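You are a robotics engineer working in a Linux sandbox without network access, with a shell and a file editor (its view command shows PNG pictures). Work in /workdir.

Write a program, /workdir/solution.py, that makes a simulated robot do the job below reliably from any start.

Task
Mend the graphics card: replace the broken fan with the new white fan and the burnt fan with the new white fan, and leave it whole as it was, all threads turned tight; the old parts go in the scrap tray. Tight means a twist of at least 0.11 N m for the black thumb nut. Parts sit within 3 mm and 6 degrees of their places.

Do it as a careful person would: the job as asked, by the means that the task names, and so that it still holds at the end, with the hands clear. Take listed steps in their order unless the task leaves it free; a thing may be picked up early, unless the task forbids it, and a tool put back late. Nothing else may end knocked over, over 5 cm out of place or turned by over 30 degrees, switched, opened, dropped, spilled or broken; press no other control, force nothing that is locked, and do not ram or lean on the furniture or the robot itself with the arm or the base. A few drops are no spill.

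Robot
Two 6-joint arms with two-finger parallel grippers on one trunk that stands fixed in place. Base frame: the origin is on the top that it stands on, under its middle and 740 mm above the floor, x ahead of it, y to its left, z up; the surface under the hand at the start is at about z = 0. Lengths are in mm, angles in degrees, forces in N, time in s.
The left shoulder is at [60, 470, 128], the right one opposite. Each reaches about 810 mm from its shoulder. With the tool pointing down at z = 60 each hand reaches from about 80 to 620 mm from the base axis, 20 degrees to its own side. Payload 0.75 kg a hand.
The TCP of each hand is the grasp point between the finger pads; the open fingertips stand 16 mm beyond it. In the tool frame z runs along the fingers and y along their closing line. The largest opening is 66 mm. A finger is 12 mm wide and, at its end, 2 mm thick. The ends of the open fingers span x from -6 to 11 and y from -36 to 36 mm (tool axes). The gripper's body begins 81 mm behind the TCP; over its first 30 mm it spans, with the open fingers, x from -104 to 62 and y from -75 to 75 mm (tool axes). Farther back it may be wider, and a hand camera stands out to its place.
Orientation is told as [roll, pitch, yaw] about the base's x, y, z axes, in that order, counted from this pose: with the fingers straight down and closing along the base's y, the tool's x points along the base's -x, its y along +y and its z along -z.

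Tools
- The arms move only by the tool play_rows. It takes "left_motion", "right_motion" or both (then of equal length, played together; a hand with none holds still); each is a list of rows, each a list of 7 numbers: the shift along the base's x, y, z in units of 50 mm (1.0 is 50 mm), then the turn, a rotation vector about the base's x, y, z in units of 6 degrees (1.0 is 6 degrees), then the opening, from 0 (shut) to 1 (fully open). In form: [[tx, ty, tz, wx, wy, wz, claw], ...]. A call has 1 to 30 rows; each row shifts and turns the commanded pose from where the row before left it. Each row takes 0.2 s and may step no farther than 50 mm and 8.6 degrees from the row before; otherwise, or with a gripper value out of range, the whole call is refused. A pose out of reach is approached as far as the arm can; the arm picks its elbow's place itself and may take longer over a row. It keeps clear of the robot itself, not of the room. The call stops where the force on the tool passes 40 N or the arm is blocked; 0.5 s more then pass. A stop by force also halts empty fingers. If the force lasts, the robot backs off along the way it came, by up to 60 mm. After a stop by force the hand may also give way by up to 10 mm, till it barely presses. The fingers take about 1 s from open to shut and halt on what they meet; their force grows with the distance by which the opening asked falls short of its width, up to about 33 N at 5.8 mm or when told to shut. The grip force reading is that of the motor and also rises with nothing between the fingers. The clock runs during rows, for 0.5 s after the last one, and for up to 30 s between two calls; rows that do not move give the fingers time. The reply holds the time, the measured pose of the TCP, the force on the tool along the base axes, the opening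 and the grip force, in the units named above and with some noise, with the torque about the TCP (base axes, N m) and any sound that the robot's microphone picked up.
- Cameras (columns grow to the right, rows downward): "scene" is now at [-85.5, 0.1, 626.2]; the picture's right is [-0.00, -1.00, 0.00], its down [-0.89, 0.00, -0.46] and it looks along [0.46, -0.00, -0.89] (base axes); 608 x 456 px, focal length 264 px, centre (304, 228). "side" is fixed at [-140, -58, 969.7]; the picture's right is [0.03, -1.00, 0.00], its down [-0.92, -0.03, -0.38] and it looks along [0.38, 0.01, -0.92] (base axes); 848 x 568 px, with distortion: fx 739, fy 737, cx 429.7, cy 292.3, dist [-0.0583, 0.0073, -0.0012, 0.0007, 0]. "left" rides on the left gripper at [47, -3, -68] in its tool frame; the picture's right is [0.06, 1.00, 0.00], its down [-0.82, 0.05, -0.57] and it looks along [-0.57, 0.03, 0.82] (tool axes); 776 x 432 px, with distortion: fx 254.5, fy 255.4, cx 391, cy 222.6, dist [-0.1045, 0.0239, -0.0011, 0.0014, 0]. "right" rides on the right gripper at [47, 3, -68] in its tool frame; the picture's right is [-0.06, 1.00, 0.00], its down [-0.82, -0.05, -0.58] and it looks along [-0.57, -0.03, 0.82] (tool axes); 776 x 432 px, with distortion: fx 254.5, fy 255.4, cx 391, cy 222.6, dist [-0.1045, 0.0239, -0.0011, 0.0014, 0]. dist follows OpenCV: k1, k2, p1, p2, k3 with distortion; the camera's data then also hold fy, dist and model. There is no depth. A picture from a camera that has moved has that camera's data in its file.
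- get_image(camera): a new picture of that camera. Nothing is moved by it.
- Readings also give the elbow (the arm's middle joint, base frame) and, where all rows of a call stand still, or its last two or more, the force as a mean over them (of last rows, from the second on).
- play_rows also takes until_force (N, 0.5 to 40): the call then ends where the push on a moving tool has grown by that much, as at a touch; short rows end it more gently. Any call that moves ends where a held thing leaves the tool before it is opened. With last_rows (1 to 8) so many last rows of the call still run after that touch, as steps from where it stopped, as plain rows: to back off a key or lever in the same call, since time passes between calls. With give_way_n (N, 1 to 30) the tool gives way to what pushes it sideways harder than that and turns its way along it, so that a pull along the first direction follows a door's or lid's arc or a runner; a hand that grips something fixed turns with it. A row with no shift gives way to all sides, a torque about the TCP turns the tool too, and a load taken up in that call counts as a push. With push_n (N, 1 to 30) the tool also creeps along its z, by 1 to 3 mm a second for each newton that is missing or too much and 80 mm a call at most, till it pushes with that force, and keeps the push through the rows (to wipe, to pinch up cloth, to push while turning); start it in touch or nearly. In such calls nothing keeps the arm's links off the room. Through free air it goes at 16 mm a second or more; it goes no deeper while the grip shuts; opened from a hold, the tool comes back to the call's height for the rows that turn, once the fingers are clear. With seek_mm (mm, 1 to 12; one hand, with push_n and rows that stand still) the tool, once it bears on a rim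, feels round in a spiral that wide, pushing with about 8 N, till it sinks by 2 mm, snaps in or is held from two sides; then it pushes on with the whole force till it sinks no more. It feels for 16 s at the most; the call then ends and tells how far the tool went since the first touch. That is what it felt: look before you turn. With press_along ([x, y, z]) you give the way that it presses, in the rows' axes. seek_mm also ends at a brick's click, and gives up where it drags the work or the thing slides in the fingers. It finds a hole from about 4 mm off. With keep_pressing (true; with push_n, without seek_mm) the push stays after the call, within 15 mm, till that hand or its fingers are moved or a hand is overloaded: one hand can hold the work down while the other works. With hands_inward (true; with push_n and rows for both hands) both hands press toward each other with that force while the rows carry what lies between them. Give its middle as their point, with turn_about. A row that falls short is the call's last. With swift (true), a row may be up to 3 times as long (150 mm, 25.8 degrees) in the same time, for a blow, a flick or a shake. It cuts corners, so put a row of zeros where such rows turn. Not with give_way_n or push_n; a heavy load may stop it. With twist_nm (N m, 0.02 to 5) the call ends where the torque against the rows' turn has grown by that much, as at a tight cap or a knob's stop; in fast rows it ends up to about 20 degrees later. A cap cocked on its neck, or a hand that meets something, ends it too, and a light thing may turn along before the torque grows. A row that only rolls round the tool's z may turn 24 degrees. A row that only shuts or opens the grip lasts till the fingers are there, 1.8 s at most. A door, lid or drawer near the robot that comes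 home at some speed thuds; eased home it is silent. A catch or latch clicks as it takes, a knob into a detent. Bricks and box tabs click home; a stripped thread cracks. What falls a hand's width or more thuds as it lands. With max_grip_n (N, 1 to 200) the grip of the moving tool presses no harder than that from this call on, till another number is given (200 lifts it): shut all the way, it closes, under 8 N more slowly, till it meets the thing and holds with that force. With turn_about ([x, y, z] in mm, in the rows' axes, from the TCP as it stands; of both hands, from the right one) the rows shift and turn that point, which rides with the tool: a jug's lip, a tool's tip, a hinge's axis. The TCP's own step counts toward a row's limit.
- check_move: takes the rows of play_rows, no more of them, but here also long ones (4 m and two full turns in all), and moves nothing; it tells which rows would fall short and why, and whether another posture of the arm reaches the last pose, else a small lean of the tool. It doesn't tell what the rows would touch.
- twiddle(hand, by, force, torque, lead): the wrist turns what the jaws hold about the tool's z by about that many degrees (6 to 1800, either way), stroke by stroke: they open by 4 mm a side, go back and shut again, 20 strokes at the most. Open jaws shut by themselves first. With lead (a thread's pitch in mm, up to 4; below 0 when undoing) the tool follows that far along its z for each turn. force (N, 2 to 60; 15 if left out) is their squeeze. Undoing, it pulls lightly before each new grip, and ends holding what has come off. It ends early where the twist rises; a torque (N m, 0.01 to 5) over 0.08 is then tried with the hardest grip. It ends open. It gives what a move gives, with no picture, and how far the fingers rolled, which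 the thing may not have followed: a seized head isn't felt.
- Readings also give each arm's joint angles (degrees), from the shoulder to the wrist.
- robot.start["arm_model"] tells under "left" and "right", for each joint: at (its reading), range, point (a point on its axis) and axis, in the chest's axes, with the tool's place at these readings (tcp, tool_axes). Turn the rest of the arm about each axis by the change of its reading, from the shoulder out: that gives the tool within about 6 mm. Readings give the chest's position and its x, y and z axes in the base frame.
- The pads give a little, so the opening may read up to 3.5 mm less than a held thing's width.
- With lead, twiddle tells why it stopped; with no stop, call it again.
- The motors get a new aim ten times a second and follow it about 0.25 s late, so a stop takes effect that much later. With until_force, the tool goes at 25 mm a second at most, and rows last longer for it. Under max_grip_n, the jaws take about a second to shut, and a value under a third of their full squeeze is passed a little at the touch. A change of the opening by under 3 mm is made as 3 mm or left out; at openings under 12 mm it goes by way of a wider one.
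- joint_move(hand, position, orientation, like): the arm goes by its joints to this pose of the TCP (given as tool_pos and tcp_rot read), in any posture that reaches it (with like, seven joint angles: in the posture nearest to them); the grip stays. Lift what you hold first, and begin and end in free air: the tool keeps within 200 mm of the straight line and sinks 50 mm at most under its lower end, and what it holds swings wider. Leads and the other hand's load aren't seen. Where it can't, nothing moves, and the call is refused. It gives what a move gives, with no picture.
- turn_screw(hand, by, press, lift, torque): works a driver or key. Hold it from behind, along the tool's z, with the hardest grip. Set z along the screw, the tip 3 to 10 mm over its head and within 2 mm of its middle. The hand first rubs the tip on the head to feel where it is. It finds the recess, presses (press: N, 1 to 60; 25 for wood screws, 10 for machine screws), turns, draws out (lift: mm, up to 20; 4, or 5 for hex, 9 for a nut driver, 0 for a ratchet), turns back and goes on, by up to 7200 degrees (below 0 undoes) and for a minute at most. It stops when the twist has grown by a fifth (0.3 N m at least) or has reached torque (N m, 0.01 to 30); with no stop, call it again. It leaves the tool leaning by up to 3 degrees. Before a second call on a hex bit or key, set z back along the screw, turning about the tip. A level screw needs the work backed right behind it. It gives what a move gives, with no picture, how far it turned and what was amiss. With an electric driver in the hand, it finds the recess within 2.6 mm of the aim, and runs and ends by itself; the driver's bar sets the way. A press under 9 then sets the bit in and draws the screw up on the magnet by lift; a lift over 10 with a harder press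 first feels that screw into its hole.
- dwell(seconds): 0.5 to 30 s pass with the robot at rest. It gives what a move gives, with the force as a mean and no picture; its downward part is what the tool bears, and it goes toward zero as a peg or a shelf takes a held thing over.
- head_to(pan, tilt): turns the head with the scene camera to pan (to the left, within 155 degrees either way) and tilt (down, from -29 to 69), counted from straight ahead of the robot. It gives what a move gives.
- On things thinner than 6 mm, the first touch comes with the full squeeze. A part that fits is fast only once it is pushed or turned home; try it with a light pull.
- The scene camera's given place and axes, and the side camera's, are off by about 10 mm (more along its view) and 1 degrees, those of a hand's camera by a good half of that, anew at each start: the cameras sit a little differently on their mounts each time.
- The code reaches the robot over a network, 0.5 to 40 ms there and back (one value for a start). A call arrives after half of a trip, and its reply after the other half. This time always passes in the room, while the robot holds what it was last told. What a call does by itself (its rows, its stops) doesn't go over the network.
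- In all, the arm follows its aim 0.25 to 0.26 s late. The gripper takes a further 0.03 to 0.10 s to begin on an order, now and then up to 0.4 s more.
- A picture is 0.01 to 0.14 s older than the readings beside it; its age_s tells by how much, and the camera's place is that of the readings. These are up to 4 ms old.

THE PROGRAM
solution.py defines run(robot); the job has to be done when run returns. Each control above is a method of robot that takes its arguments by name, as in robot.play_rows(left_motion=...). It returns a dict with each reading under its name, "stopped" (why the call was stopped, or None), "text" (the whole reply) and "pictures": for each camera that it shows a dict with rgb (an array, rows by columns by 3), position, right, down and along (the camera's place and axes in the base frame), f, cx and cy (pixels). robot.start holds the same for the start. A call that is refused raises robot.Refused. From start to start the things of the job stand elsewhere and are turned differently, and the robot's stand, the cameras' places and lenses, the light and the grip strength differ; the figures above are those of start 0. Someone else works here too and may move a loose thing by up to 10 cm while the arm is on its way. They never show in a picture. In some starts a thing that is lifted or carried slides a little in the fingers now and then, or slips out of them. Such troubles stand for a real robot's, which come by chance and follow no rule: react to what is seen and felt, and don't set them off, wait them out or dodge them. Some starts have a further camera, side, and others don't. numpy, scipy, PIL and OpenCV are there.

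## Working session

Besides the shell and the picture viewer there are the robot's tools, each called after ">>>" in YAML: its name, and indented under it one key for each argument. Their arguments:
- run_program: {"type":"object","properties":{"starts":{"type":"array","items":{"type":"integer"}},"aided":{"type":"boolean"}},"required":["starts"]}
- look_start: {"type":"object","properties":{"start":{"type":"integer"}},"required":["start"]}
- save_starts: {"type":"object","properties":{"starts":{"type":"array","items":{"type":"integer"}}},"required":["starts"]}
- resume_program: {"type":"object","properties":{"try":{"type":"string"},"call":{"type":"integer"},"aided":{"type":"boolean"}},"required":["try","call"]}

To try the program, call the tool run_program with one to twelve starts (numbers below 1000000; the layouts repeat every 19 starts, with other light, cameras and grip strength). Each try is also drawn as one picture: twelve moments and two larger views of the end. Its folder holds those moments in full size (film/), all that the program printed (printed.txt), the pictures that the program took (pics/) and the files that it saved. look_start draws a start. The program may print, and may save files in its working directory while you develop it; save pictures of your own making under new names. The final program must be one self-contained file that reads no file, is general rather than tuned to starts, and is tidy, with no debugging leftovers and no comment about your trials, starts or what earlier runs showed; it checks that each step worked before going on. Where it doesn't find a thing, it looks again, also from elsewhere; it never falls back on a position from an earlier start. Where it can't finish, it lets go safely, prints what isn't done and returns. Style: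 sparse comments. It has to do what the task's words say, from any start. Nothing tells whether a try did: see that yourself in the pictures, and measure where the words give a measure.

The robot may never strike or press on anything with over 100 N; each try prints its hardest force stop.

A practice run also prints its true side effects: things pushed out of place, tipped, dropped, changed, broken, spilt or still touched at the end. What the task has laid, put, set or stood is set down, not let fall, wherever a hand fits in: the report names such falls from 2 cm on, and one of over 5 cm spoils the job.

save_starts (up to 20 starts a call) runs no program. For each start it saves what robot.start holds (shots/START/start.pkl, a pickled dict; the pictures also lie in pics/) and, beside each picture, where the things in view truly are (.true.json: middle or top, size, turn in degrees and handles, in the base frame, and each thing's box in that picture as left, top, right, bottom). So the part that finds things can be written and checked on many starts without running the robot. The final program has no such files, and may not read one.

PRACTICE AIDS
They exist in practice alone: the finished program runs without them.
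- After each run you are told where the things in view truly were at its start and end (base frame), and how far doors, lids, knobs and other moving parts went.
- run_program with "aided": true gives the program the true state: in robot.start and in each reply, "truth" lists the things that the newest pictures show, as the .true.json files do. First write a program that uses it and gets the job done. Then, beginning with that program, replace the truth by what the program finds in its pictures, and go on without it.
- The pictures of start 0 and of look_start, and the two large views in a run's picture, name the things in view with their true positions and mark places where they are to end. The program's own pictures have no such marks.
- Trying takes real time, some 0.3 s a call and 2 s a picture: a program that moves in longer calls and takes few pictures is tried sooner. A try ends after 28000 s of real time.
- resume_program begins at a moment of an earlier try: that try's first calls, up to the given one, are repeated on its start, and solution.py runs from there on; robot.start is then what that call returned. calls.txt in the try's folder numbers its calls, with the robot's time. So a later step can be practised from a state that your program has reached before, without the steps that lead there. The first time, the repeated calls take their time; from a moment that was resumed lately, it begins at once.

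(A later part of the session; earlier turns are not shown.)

>>> run_program:
  starts: [224,225,226,227,228,229,230,231,232,233,234,235]

```text
start 224: the program ran to its end; ended at 788 s after 633 calls; force stops 0; side effects: none; picture: runs/097_start224/film.png
truly, at the start (base frame, mm): clamped graphics card middle [224.0, 25.0, 36.0], turned -73.0 degrees; white fan middle [184.0, 337.0, 10.0], turned -85.0 degrees; white fan middle [224.0, 25.0, 54.0], turned -73.0 degrees; white fan middle [191.0, 253.0, 10.0], turned -85.0 degrees; red shroud middle [224.0, 25.0, 59.0], turned -73.0 degrees; black thumb nut middle [195.0, 119.0, 72.0], turned -73.0 degrees; black thumb nut middle [253.0, -70.0, 72.0], turned -73.0 degrees; broken fan middle [207.0, 80.0, 54.0], turned -73.0 degrees; burnt fan middle [241.0, -31.0, 54.0], turned -73.0 degrees; vga scrap top [196.0, -262.0, 4.0], turned -104.0 degrees; graphics card leaflet middle [469.0, 9.0, 133.0], turned -84.0 degrees; scrap tray middle [196.0, -262.0, 14.0], turned -104.0 degrees; spares tray middle [188.0, 295.0, 6.0], turned -85.0 degrees
truly, at the end (base frame, mm): clamped graphics card middle [224.0, 25.0, 36.0], turned -73.0 degrees; white fan middle [207.0, 80.0, 54.0], turned -73.0 degrees; white fan middle [224.0, 25.0, 54.0], turned -73.0 degrees; white fan middle [241.0, -31.0, 54.0], turned -73.0 degrees; red shroud middle [224.0, 24.0, 59.0], turned -73.0 degrees; black thumb nut middle [195.0, 119.0, 72.0], turned -4.0 degrees; black thumb nut middle [253.0, -70.0, 72.0], turned 48.0 degrees; broken fan middle [207.0, -224.0, 10.0], turned -105.0 degrees; burnt fan middle [185.0, -300.0, 10.0], turned -105.0 degrees; vga scrap top [196.0, -262.0, 4.0], turned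 -104.0 degrees; yellow cloth middle [293.0, -587.0, 18.0], its own corners [[178.0, -602.0, 2.0], [280.0, -582.0, 1.0], [345.0, -509.0, 6.0], [255.0, -639.0, 2.0]], 22% lying open; spares tray middle [188.0, 295.0, 6.0], turned -85.0 degrees; scrap tray middle [196.0, -262.0, 14.0], turned -104.0 degrees; orange staff t-shirt middle [327.0, 697.0, 48.0], its own corners (two of the hem, then the upper outer ends) [[336.0, 603.0, 8.0], [308.0, 707.0, 6.0], [457.0, 617.0, 16.0], [268.0, 628.0, 5.0]], the middle of its top edge [360.0, 808.0, 8.0], 12% lying open; wash basket middle [350.0, 705.0, 35.0], turned -90.0 degrees
The graphics card is mended.

start 225: the program ran to its end; ended at 861 s after 673 calls; force stops 0; side effects: none; picture: runs/097_start225/film.png
truly, at the start (base frame, mm): clamped graphics card middle [241.0, -88.0, 36.0], turned -88.0 degrees; white fan middle [252.0, 239.0, 10.0], turned -107.0 degrees; white fan middle [241.0, -88.0, 54.0], turned -88.0 degrees; white fan middle [227.0, 159.0, 10.0], turned -107.0 degrees; red shroud middle [241.0, -88.0, 59.0], turned -88.0 degrees; black thumb nut middle [238.0, 11.0, 72.0], turned -88.0 degrees; black thumb nut middle [244.0, -187.0, 72.0], turned -88.0 degrees; broken fan middle [239.0, -30.0, 54.0], turned -88.0 degrees; burnt fan middle [243.0, -146.0, 54.0], turned -88.0 degrees; vga scrap top [223.0, -379.0, 4.0], turned -67.0 degrees; orange staff t-shirt middle [327.0, 597.0, 48.0], its own corners (two of the hem, then the upper outer ends) [[336.0, 503.0, 8.0], [308.0, 607.0, 6.0], [457.0, 517.0, 16.0], [268.0, 528.0, 5.0]], the middle of its top edge [360.0, 708.0, 8.0], 12% lying open; wash basket middle [350.0, 605.0, 35.0], turned -90.0 degrees;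 scrap tray middle [223.0, -379.0, 14.0], turned -67.0 degrees; spares tray middle [239.0, 199.0, 6.0], turned -107.0 degrees; yellow cloth middle [293.0, -687.0, 18.0], its own corners [[178.0, -702.0, 2.0], [280.0, -682.0, 1.0], [345.0, -609.0, 6.0], [255.0, -739.0, 2.0]], 22% lying open
truly, at the end (base frame, mm): clamped graphics card middle [241.0, -88.0, 36.0], turned -88.0 degrees; white fan middle [239.0, -30.0, 54.0], turned -88.0 degrees; white fan middle [241.0, -88.0, 54.0], turned -88.0 degrees; white fan middle [243.0, -146.0, 54.0], turned -88.0 degrees; red shroud middle [241.0, -88.0, 59.0], turned -88.0 degrees; black thumb nut middle [238.0, 11.0, 72.0], turned -63.0 degrees; black thumb nut middle [244.0, -187.0, 72.0], turned 20.0 degrees; broken fan middle [207.0, -342.0, 10.0], turned -66.0 degrees; burnt fan middle [236.0, -414.0, 10.0], turned 114.0 degrees; vga scrap top [223.0, -379.0, 4.0], turned -67.0 degrees; orange staff t-shirt middle [327.0, 597.0, 48.0], its own corners (two of the hem, then the upper outer ends) [[336.0, 503.0, 8.0], [308.0, 607.0, 6.0], [457.0, 517.0, 16.0], [268.0, 528.0, 5.0]], the middle of its top edge [360.0, 708.0, 8.0], 12% lying open; scrap tray middle [223.0, -379.0, 14.0], turned -67.0 degrees; wash basket middle [350.0, 605.0, 35.0], turned -90.0 degrees; yellow cloth middle [293.0, -687.0, 18.0], its own corners [[178.0, -702.0, 2.0], [280.0, -682.0, 1.0], [345.0, -609.0, 6.0], [255.0, -739.0, 2.0]], 22% lying open; spares tray middle [237.0, 200.0, 6.0], turned -108.0 degrees; graphics card leaflet middle [478.0, -69.0, 133.0], turned -89.0 degrees
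put_on_shroud: the shroud slipped out of the fingers
The graphics card is mended.

start 226: the program ran to its end; ended at 811 s after 662 calls; force stops 0; side effects: none; picture: runs/097_start226/film.png
truly, at the start (base frame, mm): clamped graphics card middle [217.0, 50.0, 36.0], turned -82.0 degrees; white fan middle [221.0, 365.0, 10.0], turned -115.0 degrees; white fan middle [217.0, 50.0, 54.0], turned -82.0 degrees; white fan middle [185.0, 289.0, 10.0], turned -115.0 degrees; red shroud middle [217.0, 50.0, 59.0], turned -82.0 degrees; black thumb nut middle [204.0, 148.0, 72.0], turned -82.0 degrees; black thumb nut middle [230.0, -48.0, 72.0], turned -82.0 degrees; broken fan middle [209.0, 107.0, 54.0], turned -82.0 degrees; burnt fan middle [225.0, -8.0, 54.0], turned -82.0 degrees; vga scrap top [203.0, -251.0, 4.0], turned -105.0 degrees; graphics card leaflet middle [430.0, 58.0, 133.0], turned -91.0 degrees; scrap tray middle [203.0, -251.0, 14.0], turned -105.0 degrees; spares tray middle [203.0, 327.0, 6.0], turned -115.0 degrees
truly, at the end (base frame, mm): clamped graphics card middle [217.0, 50.0, 36.0], turned -82.0 degrees; white fan middle [209.0, 107.0, 54.0], turned -82.0 degrees; white fan middle [217.0, 50.0, 54.0], turned -82.0 degrees; white fan middle [225.0, -8.0, 54.0], turned -82.0 degrees; red shroud middle [217.0, 50.0, 59.0], turned -83.0 degrees; black thumb nut middle [203.0, 148.0, 72.0], turned -43.0 degrees; black thumb nut middle [230.0, -48.0, 72.0], turned 21.0 degrees; broken fan middle [214.0, -211.0, 10.0], turned -106.0 degrees; burnt fan middle [191.0, -289.0, 10.0], turned -105.0 degrees; vga scrap top [203.0, -251.0, 4.0], turned -105.0 degrees; yellow cloth middle [293.0, -587.0, 18.0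], its own corners [[178.0, -602.0, 2.0], [280.0, -582.0, 1.0], [345.0, -509.0, 6.0], [255.0, -639.0, 2.0]], 22% lying open; spares tray middle [203.0, 327.0, 6.0], turned -115.0 degrees; scrap tray middle [203.0, -251.0, 14.0], turned -105.0 degrees; orange staff t-shirt middle [327.0, 697.0, 48.0], its own corners (two of the hem, then the upper outer ends) [[336.0, 603.0, 8.0], [308.0, 707.0, 6.0], [457.0, 617.0, 16.0], [268.0, 628.0, 5.0]], the middle of its top edge [360.0, 808.0, 8.0], 12% lying open; wash basket middle [350.0, 705.0, 35.0], turned -90.0 degrees; graphics card leaflet middle [430.0, 58.0, 133.0], turned -91.0 degrees
scrap_fan: the hand does not get to its place
The graphics card is mended.

start 227: the program ran to its end; ended at 797 s after 643 calls; force stops 0; side effects: none; picture: runs/097_start227/film.png
truly, at the start (base frame, mm): clamped graphics card middle [269.0, -95.0, 36.0], turned -92.0 degrees; white fan middle [187.0, 279.0, 10.0], turned -92.0 degrees; white fan middle [269.0, -95.0, 54.0], turned -92.0 degrees; white fan middle [184.0, 195.0, 10.0], turned -92.0 degrees; red shroud middle [269.0, -95.0, 59.0], turned -92.0 degrees; black thumb nut middle [273.0, 4.0, 72.0], turned -92.0 degrees; black thumb nut middle [265.0, -194.0, 72.0], turned -92.0 degrees; broken fan middle [272.0, -37.0, 54.0], turned -92.0 degrees; burnt fan middle [267.0, -153.0, 54.0], turned -92.0 degrees; vga scrap top [235.0, -373.0, 4.0], turned -66.0 degrees; orange staff t-shirt middle [327.0, 597.0, 48.0], its own corners (two of the hem, then the upper outer ends) [[336.0, 503.0, 8.0], [308.0, 607.0, 6.0], [457.0, 517.0, 16.0], [268.0, 528.0, 5.0]], the middle of its top edge [360.0, 708.0, 8.0], 12% lying open; wash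 basket middle [350.0, 605.0, 35.0], turned -90.0 degrees; scrap tray middle [235.0, -373.0, 14.0], turned -66.0 degrees; yellow cloth middle [293.0, -687.0, 18.0], its own corners [[178.0, -702.0, 2.0], [280.0, -682.0, 1.0], [345.0, -609.0, 6.0], [255.0, -739.0, 2.0]], 22% lying open; graphics card leaflet middle [488.0, -105.0, 133.0], turned -82.0 degrees; spares tray middle [186.0, 237.0, 6.0], turned -92.0 degrees
truly, at the end (base frame, mm): clamped graphics card middle [266.0, -96.0, 36.0], turned -91.0 degrees; white fan middle [268.0, -38.0, 54.0], turned -91.0 degrees; white fan middle [266.0, -96.0, 54.0], turned -91.0 degrees; white fan middle [265.0, -154.0, 54.0], turned -91.0 degrees; red shroud middle [266.0, -95.0, 59.0], turned -91.0 degrees; black thumb nut middle [268.0, 3.0, 72.0], turned 14.0 degrees; black thumb nut middle [264.0, -195.0, 72.0], turned 25.0 degrees; broken fan middle [222.0, -337.0, 10.0], turned -66.0 degrees; burnt fan middle [249.0, -408.0, 10.0], turned 114.0 degrees; vga scrap top [235.0, -373.0, 4.0], turned -66.0 degrees; orange staff t-shirt middle [327.0, 597.0, 48.0], its own corners (two of the hem, then the upper outer ends) [[336.0, 503.0, 8.0], [308.0, 607.0, 6.0], [457.0, 517.0, 16.0], [268.0, 528.0, 5.0]], the middle of its top edge [360.0, 708.0, 8.0], 12% lying open; scrap tray middle [235.0, -373.0, 14.0], turned -66.0 degrees; wash basket middle [350.0, 605.0, 35.0], turned -90.0 degrees; yellow cloth middle [293.0, -687.0, 18.0], its own corners [[178.0, -702.0, 2.0], [280.0, -682.0, 1.0], [345.0, -609.0, 6.0], [255.0, -739.0, 2.0]], 22% lying open; spares tray middle [186.0, 237.0, 6.0], turned -92.0 degrees; graphics card leaflet middle [488.0, -105.0, 133.0], turned -82.0 degrees
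The graphics card is mended.

start 228: the program ran to its end; ended at 815 s after 646 calls; force stops 0; side effects: none; picture: runs/097_start228/film.png
truly, at the start (base frame, mm): clamped graphics card middle [241.0, -37.0, 36.0], turned -85.0 degrees; white fan middle [219.0, 310.0, 10.0], turned -85.0 degrees; white fan middle [241.0, -37.0, 54.0], turned -85.0 degrees; white fan middle [239.0, 243.0, 10.0], turned -173.0 degrees; red shroud middle [241.0, -37.0, 59.0], turned -85.0 degrees; black thumb nut middle [232.0, 62.0, 72.0], turned -85.0 degrees; black thumb nut middle [250.0, -135.0, 72.0], turned -85.0 degrees; broken fan middle [236.0, 21.0, 54.0], turned -85.0 degrees; burnt fan middle [246.0, -95.0, 54.0], turned -85.0 degrees; vga scrap top [248.0, -337.0, 4.0], turned -79.0 degrees; graphics card leaflet middle [475.0, -76.0, 133.0], turned -89.0 degrees; scrap tray middle [248.0, -337.0, 14.0], turned -79.0 degrees; spares tray middle [223.0, 268.0, 6.0], turned -85.0 degrees
truly, at the end (base frame, mm): clamped graphics card middle [241.0, -37.0, 36.0], turned -85.0 degrees; white fan middle [236.0, 21.0, 54.0], turned -85.0 degrees; white fan middle [241.0, -37.0, 54.0], turned -85.0 degrees; white fan middle [247.0, -94.0, 54.0], turned -85.0 degrees; red shroud middle [241.0, -36.0, 59.0], turned -84.0 degrees; black thumb nut middle [232.0, 62.0, 72.0], turned -29.0 degrees; black thumb nut middle [250.0, -135.0, 72.0], turned 20.0 degrees; broken fan middle [241.0, -300.0, 10.0], turned -79.0 degrees; burnt fan middle [255.0, -376.0, 10.0], turned -80.0 degrees; vga scrap top [248.0, -337.0, 4.0], turned -79.0 degrees; orange staff t-shirt middle [327.0, 597.0, 48.0], its own corners (two of the hem, then the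 upper outer ends) [[336.0, 503.0, 8.0], [308.0, 607.0, 6.0], [457.0, 517.0, 16.0], [268.0, 528.0, 5.0]], the middle of its top edge [360.0, 708.0, 8.0], 12% lying open; scrap tray middle [248.0, -337.0, 14.0], turned -79.0 degrees; wash basket middle [350.0, 605.0, 35.0], turned -90.0 degrees; spares tray middle [223.0, 268.0, 6.0], turned -84.0 degrees; yellow cloth middle [293.0, -687.0, 18.0], its own corners [[178.0, -702.0, 2.0], [280.0, -682.0, 1.0], [345.0, -609.0, 6.0], [255.0, -739.0, 2.0]], 22% lying open; graphics card leaflet middle [475.0, -76.0, 133.0], turned -89.0 degrees
The graphics card is mended.

start 229: the program ran to its end; ended at 774 s after 623 calls; force stops 0; side effects: none; picture: runs/097_start229/film.png
truly, at the start (base frame, mm): clamped graphics card middle [255.0, 57.0, 36.0], turned -89.0 degrees; white fan middle [224.0, 405.0, 10.0], turned -110.0 degrees; white fan middle [255.0, 57.0, 54.0], turned -89.0 degrees; white fan middle [195.0, 326.0, 10.0], turned -110.0 degrees; red shroud middle [255.0, 57.0, 59.0], turned -89.0 degrees; black thumb nut middle [254.0, 156.0, 72.0], turned -89.0 degrees; black thumb nut middle [256.0, -42.0, 72.0], turned -89.0 degrees; broken fan middle [255.0, 115.0, 54.0], turned -89.0 degrees; burnt fan middle [256.0, -1.0, 54.0], turned -89.0 degrees; vga scrap top [244.0, -255.0, 4.0], turned -79.0 degrees; graphics card leaflet middle [488.0, 120.0, 133.0], turned -76.0 degrees; scrap tray middle [244.0, -255.0, 14.0], turned -79.0 degrees; spares tray middle [209.0, 365.0, 6.0], turned -110.0 degrees
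truly, at the end (base frame, mm): clamped graphics card middle [255.0, 57.0, 36.0], turned -89.0 degrees; white fan middle [255.0, 114.0, 54.0], turned -90.0 degrees; white fan middle [255.0, 57.0, 54.0], turned -89.0 degrees; white fan middle [256.0, -2.0, 54.0], turned -90.0 degrees; red shroud middle [255.0, 56.0, 59.0], turned -90.0 degrees; black thumb nut middle [254.0, 156.0, 72.0], turned -74.0 degrees; black thumb nut middle [256.0, -42.0, 72.0], turned 13.0 degrees; broken fan middle [241.0, -214.0, 10.0], turned -79.0 degrees; burnt fan middle [251.0, -290.0, 10.0], turned -79.0 degrees; vga scrap top [244.0, -255.0, 4.0], turned -79.0 degrees; yellow cloth middle [293.0, -587.0, 18.0], its own corners [[178.0, -602.0, 2.0], [280.0, -582.0, 1.0], [345.0, -509.0, 6.0], [255.0, -639.0, 2.0]], 22% lying open; spares tray middle [209.0, 365.0, 6.0], turned -110.0 degrees; scrap tray middle [244.0, -255.0, 14.0], turned -79.0 degrees; orange staff t-shirt middle [327.0, 697.0, 48.0], its own corners (two of the hem, then the upper outer ends) [[336.0, 603.0, 8.0], [308.0, 707.0, 6.0], [457.0, 617.0, 16.0], [268.0, 628.0, 5.0]], the middle of its top edge [360.0, 808.0, 8.0], 12% lying open; wash basket middle [350.0, 705.0, 35.0], turned -90.0 degrees; graphics card leaflet middle [488.0, 120.0, 133.0], turned -76.0 degrees
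The graphics card is mended.

start 230: the program ran to its end; ended at 814 s after 667 calls; force stops 0; side effects: none; picture: runs/097_start230/film.png
truly, at the start (base frame, mm): clamped graphics card middle [220.0, 34.0, 36.0], turned -108.0 degrees; white fan middle [249.0, 402.0, 10.0], turned -119.0 degrees; white fan middle [220.0, 34.0, 54.0], turned -108.0 degrees; white fan middle [209.0, 328.0, 10.0], turned -119.0 degrees; red shroud middle [220.0, 34.0, 59.0], turned -108.0 degrees; black thumb nut middle [250.0, 128.0, 72.0], turned -108.0 degrees; black thumb nut middle [189.0, -61.0, 72.0], turned -108.0 degrees; broken fan middle [237.0, 89.0, 54.0], turned -108.0 degrees; burnt fan middle [202.0, -22.0, 54.0], turned -108.0 degrees; vga scrap top [249.0, -243.0, 4.0], turned -74.0 degrees; graphics card leaflet middle [476.0, 109.0, 133.0], turned -82.0 degrees; scrap tray middle [249.0, -243.0, 14.0], turned -74.0 degrees; spares tray middle [229.0, 365.0, 6.0], turned -119.0 degrees
truly, at the end (base frame, mm): clamped graphics card middle [220.0, 34.0, 36.0], turned -108.0 degrees; white fan middle [238.0, 89.0, 54.0], turned -108.0 degrees; white fan middle [220.0, 33.0, 54.0], turned -108.0 degrees; white fan middle [202.0, -22.0, 54.0], turned -108.0 degrees; red shroud middle [220.0, 34.0, 59.0], turned -108.0 degrees; black thumb nut middle [250.0, 128.0, 72.0], turned -95.0 degrees; black thumb nut middle [189.0, -61.0, 72.0], turned -91.0 degrees; broken fan middle [242.0, -203.0, 10.0], turned -75.0 degrees; burnt fan middle [258.0, -282.0, 10.0], turned -74.0 degrees; vga scrap top [249.0, -243.0, 4.0], turned -74.0 degrees; spares tray middle [229.0, 365.0, 6.0], turned -119.0 degrees; yellow cloth middle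 [293.0, -587.0, 18.0], its own corners [[178.0, -602.0, 2.0], [280.0, -582.0, 1.0], [345.0, -509.0, 6.0], [255.0, -639.0, 2.0]], 22% lying open; scrap tray middle [249.0, -243.0, 14.0], turned -74.0 degrees; orange staff t-shirt middle [327.0, 697.0, 48.0], its own corners (two of the hem, then the upper outer ends) [[336.0, 603.0, 8.0], [308.0, 707.0, 6.0], [457.0, 617.0, 16.0], [268.0, 628.0, 5.0]], the middle of its top edge [360.0, 808.0, 8.0], 12% lying open; wash basket middle [350.0, 705.0, 35.0], turned -90.0 degrees; graphics card leaflet middle [476.0, 109.0, 133.0], turned -82.0 degrees
The graphics card is mended.

start 231: the program ran to its end; ended at 800 s after 624 calls; force stops 0; side effects: none; picture: runs/097_start231/film.png
truly, at the start (base frame, mm): clamped graphics card middle [221.0, 21.0, 36.0], turned -110.0 degrees; white fan middle [224.0, 326.0, 10.0], turned -98.0 degrees; white fan middle [221.0, 21.0, 54.0], turned -110.0 degrees; white fan middle [211.0, 243.0, 10.0], turned -98.0 degrees; red shroud middle [221.0, 21.0, 59.0], turned -110.0 degrees; black thumb nut middle [255.0, 115.0, 72.0], turned -110.0 degrees; black thumb nut middle [188.0, -72.0, 72.0], turned -110.0 degrees; broken fan middle [241.0, 76.0, 54.0], turned -110.0 degrees; burnt fan middle [202.0, -33.0, 54.0], turned -110.0 degrees; vga scrap top [251.0, -284.0, 4.0], turned -80.0 degrees; graphics card leaflet middle [461.0, 130.0, 133.0], turned -86.0 degrees; scrap tray middle [251.0, -284.0, 14.0], turned -80.0 degrees; spares tray middle [218.0, 285.0, 6.0], turned -98.0 degrees; yellow cloth middle [293.0, -587.0, 18.0], its own corners [[178.0, -602.0, 2.0], [280.0, -582.0, 1.0], [345.0, -509.0, 6.0], [255.0, -639.0, 2.0]], 22%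 lying open
truly, at the end (base frame, mm): clamped graphics card middle [221.0, 21.0, 36.0], turned -110.0 degrees; white fan middle [241.0, 75.0, 54.0], turned -110.0 degrees; white fan middle [221.0, 21.0, 54.0], turned -110.0 degrees; white fan middle [202.0, -34.0, 54.0], turned -110.0 degrees; red shroud middle [222.0, 20.0, 59.0], turned -110.0 degrees; black thumb nut middle [255.0, 114.0, 72.0], turned -99.0 degrees; black thumb nut middle [188.0, -72.0, 72.0], turned -15.0 degrees; broken fan middle [247.0, -250.0, 10.0], turned -79.0 degrees; burnt fan middle [262.0, -321.0, 10.0], turned -80.0 degrees; vga scrap top [252.0, -284.0, 4.0], turned -80.0 degrees; yellow cloth middle [293.0, -587.0, 18.0], its own corners [[178.0, -602.0, 2.0], [280.0, -582.0, 1.0], [345.0, -509.0, 6.0], [255.0, -639.0, 2.0]], 22% lying open; scrap tray middle [252.0, -284.0, 14.0], turned -80.0 degrees; spares tray middle [218.0, 285.0, 6.0], turned -98.0 degrees; orange staff t-shirt middle [327.0, 697.0, 48.0], its own corners (two of the hem, then the upper outer ends) [[336.0, 603.0, 8.0], [308.0, 707.0, 6.0], [457.0, 617.0, 16.0], [268.0, 628.0, 5.0]], the middle of its top edge [360.0, 808.0, 8.0], 12% lying open; wash basket middle [350.0, 705.0, 35.0], turned -90.0 degrees; graphics card leaflet middle [461.0, 130.0, 133.0], turned -86.0 degrees
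The graphics card is mended.

start 232: the program ran to its end; ended at 818 s after 647 calls; force stops 0; side effects: none; picture: runs/097_start232/film.png
truly, at the start (base frame, mm): clamped graphics card middle [138.0, -31.0, 36.0], turned -90.0 degrees; white fan middle [212.0, 361.0, 10.0], turned -95.0 degrees; white fan middle [138.0, -31.0, 54.0], turned -90.0 degrees; white fan middle [205.0, 277.0, 10.0], turned -95.0 degrees; red shroud middle [138.0, -31.0, 59.0], turned -90.0 degrees; black thumb nut middle [137.0, 68.0, 72.0], turned -90.0 degrees; black thumb nut middle [138.0, -130.0, 72.0], turned -90.0 degrees; broken fan middle [137.0, 27.0, 54.0], turned -90.0 degrees; burnt fan middle [138.0, -89.0, 54.0], turned -90.0 degrees; vga scrap top [207.0, -299.0, 4.0], turned -108.0 degrees; orange staff t-shirt middle [327.0, 647.0, 48.0], its own corners (two of the hem, then the upper outer ends) [[336.0, 553.0, 8.0], [308.0, 657.0, 6.0], [457.0, 567.0, 16.0], [268.0, 578.0, 5.0]], the middle of its top edge [360.0, 758.0, 8.0], 12% lying open; wash basket middle [350.0, 655.0, 35.0], turned -90.0 degrees; scrap tray middle [207.0, -299.0, 14.0], turned -108.0 degrees; yellow cloth middle [293.0, -637.0, 18.0], its own corners [[178.0, -652.0, 2.0], [280.0, -632.0, 1.0], [345.0, -559.0, 6.0], [255.0, -689.0, 2.0]], 22% lying open; spares tray middle [209.0, 319.0, 6.0], turned -95.0 degrees; graphics card leaflet middle [400.0, 112.0, 133.0], turned -85.0 degrees
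truly, at the end (base frame, mm): clamped graphics card middle [137.0, -31.0, 36.0], turned -90.0 degrees; white fan middle [137.0, 27.0, 54.0], turned -90.0 degrees; white fan middle [137.0, -31.0, 54.0], turned -90.0 degrees; white fan middle [137.0, -89.0, 54.0], turned -90.0 degrees; red shroud middle [137.0, -30.0, 59.0], turned -90.0 degrees; black thumb nut middle [137.0, 68.0, 72.0], turned -37.0 degrees; black thumb nut middle [138.0, -130.0, 72.0], turned 13.0 degrees; broken fan middle [219.0, -262.0, 10.0], turned -108.0 degrees; burnt fan middle [196.0, -333.0, 10.0], turned -108.0 degrees; vga scrap top [207.0, -298.0, 4.0], turned -108.0 degrees; orange staff t-shirt middle [327.0, 647.0, 48.0], its own corners (two of the hem, then the upper outer ends) [[336.0, 553.0, 8.0], [308.0, 657.0, 6.0], [457.0, 567.0, 16.0], [268.0, 578.0, 5.0]], the middle of its top edge [360.0, 758.0, 8.0], 12% lying open; spares tray middle [209.0, 319.0, 6.0], turned -95.0 degrees; scrap tray middle [207.0, -298.0, 14.0], turned -108.0 degrees; yellow cloth middle [293.0, -637.0, 18.0], its own corners [[178.0, -652.0, 2.0], [280.0, -632.0, 1.0], [345.0, -559.0, 6.0], [255.0, -689.0, 2.0]], 22% lying open; wash basket middle [350.0, 655.0, 35.0], turned -90.0 degrees; graphics card leaflet middle [400.0, 112.0, 133.0], turned -85.0 degrees
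The graphics card is mended.

start 233: the program ran to its end; ended at 833 s after 670 calls; force stops 0; side effects: none; picture: runs/097_start233/film.png
truly, at the start (base frame, mm): clamped graphics card middle [158.0, -24.0, 36.0], turned -96.0 degrees; white fan middle [194.0, 311.0, 10.0], turned -96.0 degrees; white fan middle [158.0, -24.0, 54.0], turned -96.0 degrees; white fan middle [203.0, 227.0, 10.0], turned 165.0 degrees; red shroud middle [158.0, -24.0, 59.0], turned -96.0 degrees; black thumb nut middle [168.0, 75.0, 72.0], turned -96.0 degrees; black thumb nut middle [148.0, -122.0, 72.0], turned -96.0 degrees; broken fan middle [164.0, 34.0, 54.0], turned -96.0 degrees; burnt fan middle [152.0, -82.0, 54.0], turned -96.0 degrees; vga scrap top [192.0, -297.0, 4.0], turned -113.0 degrees; graphics card leaflet middle [427.0, 120.0, 133.0], turned -108.0 degrees; scrap tray middle [192.0, -297.0, 14.0], turned -113.0 degrees; spares tray middle [190.0, 269.0, 6.0], turned -96.0 degrees
truly, at the end (base frame, mm): clamped graphics card middle [158.0, -24.0, 36.0], turned -96.0 degrees; white fan middle [164.0, 34.0, 54.0], turned -96.0 degrees; white fan middle [158.0, -24.0, 54.0], turned -96.0 degrees; white fan middle [152.0, -82.0, 54.0], turned -96.0 degrees; red shroud middle [158.0, -23.0, 59.0], turned -95.0 degrees; black thumb nut middle [168.0, 75.0, 72.0], turned -67.0 degrees; black thumb nut middle [148.0, -122.0, 72.0], turned -33.0 degrees; broken fan middle [207.0, -263.0, 10.0], turned -113.0 degrees; burnt fan middle [175.0, -332.0, 10.0], turned -114.0 degrees; vga scrap top [192.0, -297.0, 4.0], turned -113.0 degrees; orange staff t-shirt middle [327.0, 647.0, 48.0], its own corners (two of the hem, then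 the upper outer ends) [[336.0, 553.0, 8.0], [308.0, 657.0, 6.0], [457.0, 567.0, 16.0], [268.0, 578.0, 5.0]], the middle of its top edge [360.0, 758.0, 8.0], 12% lying open; scrap tray middle [192.0, -297.0, 14.0], turned -113.0 degrees; yellow cloth middle [293.0, -637.0, 18.0], its own corners [[178.0, -652.0, 2.0], [280.0, -632.0, 1.0], [345.0, -559.0, 6.0], [255.0, -689.0, 2.0]], 22% lying open; wash basket middle [350.0, 655.0, 35.0], turned -90.0 degrees; spares tray middle [190.0, 269.0, 6.0], turned -96.0 degrees; graphics card leaflet middle [427.0, 120.0, 133.0], turned -108.0 degrees
put_on_nut: the thumb nut is not to be seen
The graphics card is mended.

start 234: the program ran to its end; ended at 774 s after 664 calls; force stops 0; side effects: none; picture: runs/097_start234/film.png
truly, at the start (base frame, mm): clamped graphics card middle [222.0, -61.0, 36.0], turned -78.0 degrees; white fan middle [208.0, 263.0, 10.0], turned -97.0 degrees; white fan middle [222.0, -61.0, 54.0], turned -78.0 degrees; white fan middle [197.0, 179.0, 10.0], turned -97.0 degrees; red shroud middle [222.0, -61.0, 59.0], turned -78.0 degrees; black thumb nut middle [202.0, 35.0, 72.0], turned -78.0 degrees; black thumb nut middle [242.0, -158.0, 72.0], turned -78.0 degrees; broken fan middle [210.0, -5.0, 54.0], turned -78.0 degrees; burnt fan middle [234.0, -118.0, 54.0], turned -78.0 degrees; vga scrap top [238.0, -354.0, 4.0], turned -69.0 degrees; graphics card leaflet middle [488.0, 14.0, 133.0], turned -98.0 degrees; scrap tray middle [238.0, -354.0, 14.0], turned -69.0 degrees; spares tray middle [203.0, 221.0, 6.0], turned -97.0 degrees; yellow cloth middle [293.0, -687.0, 18.0], its own corners [[178.0, -702.0, 2.0], [280.0, -682.0, 1.0], [345.0, -609.0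, 6.0], [255.0, -739.0, 2.0]], 22% lying open
truly, at the end (base frame, mm): clamped graphics card middle [222.0, -61.0, 36.0], turned -78.0 degrees; white fan middle [210.0, -5.0, 54.0], turned -78.0 degrees; white fan middle [222.0, -61.0, 54.0], turned -78.0 degrees; white fan middle [234.0, -118.0, 54.0], turned -78.0 degrees; red shroud middle [222.0, -61.0, 59.0], turned -78.0 degrees; black thumb nut middle [202.0, 36.0, 72.0], turned -14.0 degrees; black thumb nut middle [-25.0, -85.0, 9.0], turned 50.0 degrees; broken fan middle [225.0, -318.0, 10.0], turned -70.0 degrees; burnt fan middle [252.0, -391.0, 10.0], turned -69.0 degrees; vga scrap top [238.0, -354.0, 4.0], turned -69.0 degrees; orange staff t-shirt middle [327.0, 597.0, 48.0], its own corners (two of the hem, then the upper outer ends) [[336.0, 503.0, 8.0], [308.0, 607.0, 6.0], [457.0, 517.0, 16.0], [268.0, 528.0, 5.0]], the middle of its top edge [360.0, 708.0, 8.0], 12% lying open; scrap tray middle [238.0, -354.0, 14.0], turned -69.0 degrees; wash basket middle [350.0, 605.0, 35.0], turned -90.0 degrees; yellow cloth middle [293.0, -687.0, 18.0], its own corners [[178.0, -702.0, 2.0], [280.0, -682.0, 1.0], [345.0, -609.0, 6.0], [255.0, -739.0, 2.0]], 22% lying open; spares tray middle [203.0, 220.0, 6.0], turned -97.0 degrees
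put_on_nut: the thumb nut is not to be seen
put_on_nut: the thumb nut is not to be seen
put_on_nut: the thumb nut is not to be seen
put_on_nut: the thumb nut is not to be seen
put_on_nut: the hand does not get to its place
put_on_nut: the arm falls far short of its aim
put_on_nut: the arm falls far short of its aim
put_on_nut: the arm falls far short of its aim
Not done: screw the second thumb nut tight

start 235: the program ran to its end; ended at 769 s after 627 calls; force stops 0; side effects: none; picture: runs/097_start235/film.png
truly, at the start (base frame, mm): clamped graphics card middle [180.0, 147.0, 36.0], turned -113.0 degrees; white fan middle [239.0, 466.0, 10.0], turned -88.0 degrees; white fan middle [180.0, 147.0, 54.0], turned -113.0 degrees; white fan middle [242.0, 382.0, 10.0], turned -88.0 degrees; red shroud middle [180.0, 147.0, 59.0], turned -113.0 degrees; black thumb nut middle [219.0, 238.0, 72.0], turned -113.0 degrees; black thumb nut middle [142.0, 56.0, 72.0], turned -113.0 degrees; broken fan middle [203.0, 200.0, 54.0], turned -113.0 degrees; burnt fan middle [158.0, 93.0, 54.0], turned -113.0 degrees; vga scrap top [182.0, -180.0, 4.0], turned -83.0 degrees; yellow cloth middle [293.0, -487.0, 18.0], its own corners [[178.0, -502.0, 2.0], [280.0, -482.0, 1.0], [345.0, -409.0, 6.0], [255.0, -539.0, 2.0]], 22% lying open; graphics card leaflet middle [450.0, 253.0, 133.0], turned -78.0 degrees; spares tray middle [240.0, 424.0, 6.0], turned -88.0 degrees; orange staff t-shirt middle [327.0, 797.0, 48.0], its own corners (two of the hem, then the upper outer ends) [[336.0, 703.0, 8.0], [308.0, 807.0, 6.0], [457.0, 717.0, 16.0], [268.0, 728.0, 5.0]], the middle of its top edge [360.0, 908.0, 8.0], 12% lying open; scrap tray middle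 [182.0, -180.0, 14.0], turned -83.0 degrees; wash basket middle [350.0, 805.0, 35.0], turned -90.0 degrees
truly, at the end (base frame, mm): clamped graphics card middle [180.0, 147.0, 36.0], turned -113.0 degrees; white fan middle [203.0, 200.0, 54.0], turned -113.0 degrees; white fan middle [180.0, 147.0, 54.0], turned -113.0 degrees; white fan middle [158.0, 93.0, 54.0], turned -113.0 degrees; red shroud middle [180.0, 146.0, 59.0], turned -113.0 degrees; black thumb nut middle [219.0, 238.0, 72.0], turned -104.0 degrees; black thumb nut middle [141.0, 56.0, 72.0], turned -62.0 degrees; broken fan middle [178.0, -148.0, 10.0], turned -84.0 degrees; burnt fan middle [189.0, -215.0, 10.0], turned -83.0 degrees; vga scrap top [182.0, -180.0, 4.0], turned -83.0 degrees; yellow cloth middle [293.0, -487.0, 18.0], its own corners [[178.0, -502.0, 2.0], [280.0, -482.0, 1.0], [345.0, -409.0, 6.0], [255.0, -539.0, 2.0]], 22% lying open; spares tray middle [241.0, 424.0, 6.0], turned -88.0 degrees; graphics card leaflet middle [450.0, 253.0, 133.0], turned -78.0 degrees; scrap tray middle [182.0, -180.0, 14.0], turned -83.0 degrees; orange staff t-shirt middle [327.0, 797.0, 48.0], its own corners (two of the hem, then the upper outer ends) [[336.0, 703.0, 8.0], [308.0, 807.0, 6.0], [457.0, 717.0, 16.0], [268.0, 728.0, 5.0]], the middle of its top edge [360.0, 908.0, 8.0], 12% lying open; wash basket middle [350.0, 805.0, 35.0], turned -90.0 degrees
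The graphics card is mended.
```

View /workdir/runs/097_start234/film.png

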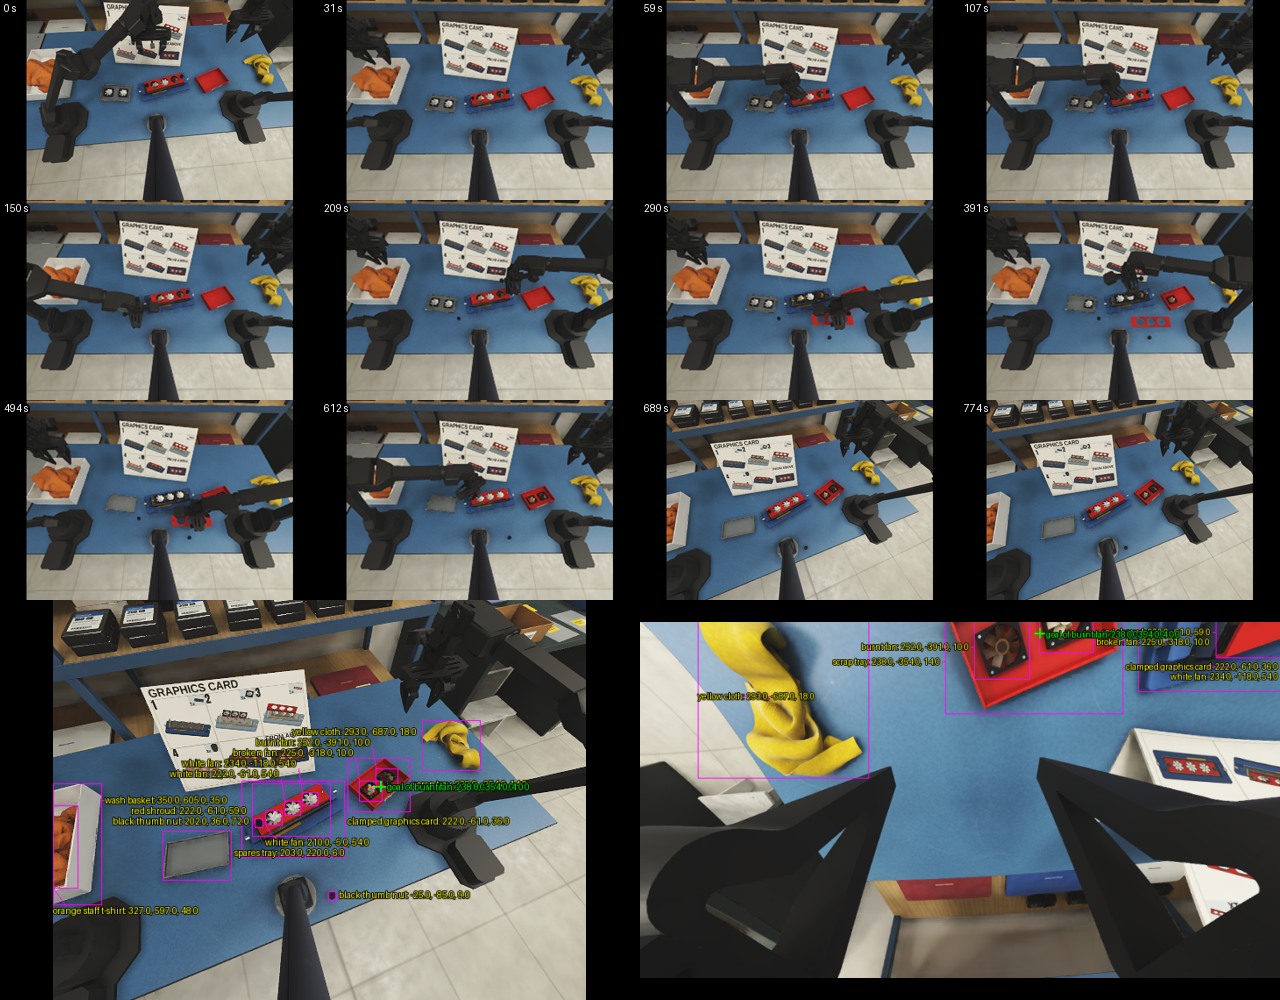

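```bash
cd /workdir && ls runs/097_start234 && wc -l runs/097_start234/calls.txt && sed -n '1,5p' runs/097_start234/calls.txt | cut -c1-300 && ls runs/097_start234/pics | wc -l && wc -l src/*.py
```

```text
calls.txt
film
film.png
pics
printed.txt
solution.py
643 runs/097_start234/calls.txt
1 2.3 s joint_move
2 3.0 s joint_move
3 4.2 s play_rows
4 4.2 s get_image
5 5.0 s joint_move
222
  103 src/a_geom.py
  181 src/b_vision.py
  246 src/c_things.py
  492 src/d_arm.py
  794 src/e_job.py
  122 src/y_dev.py
 1938 total
```

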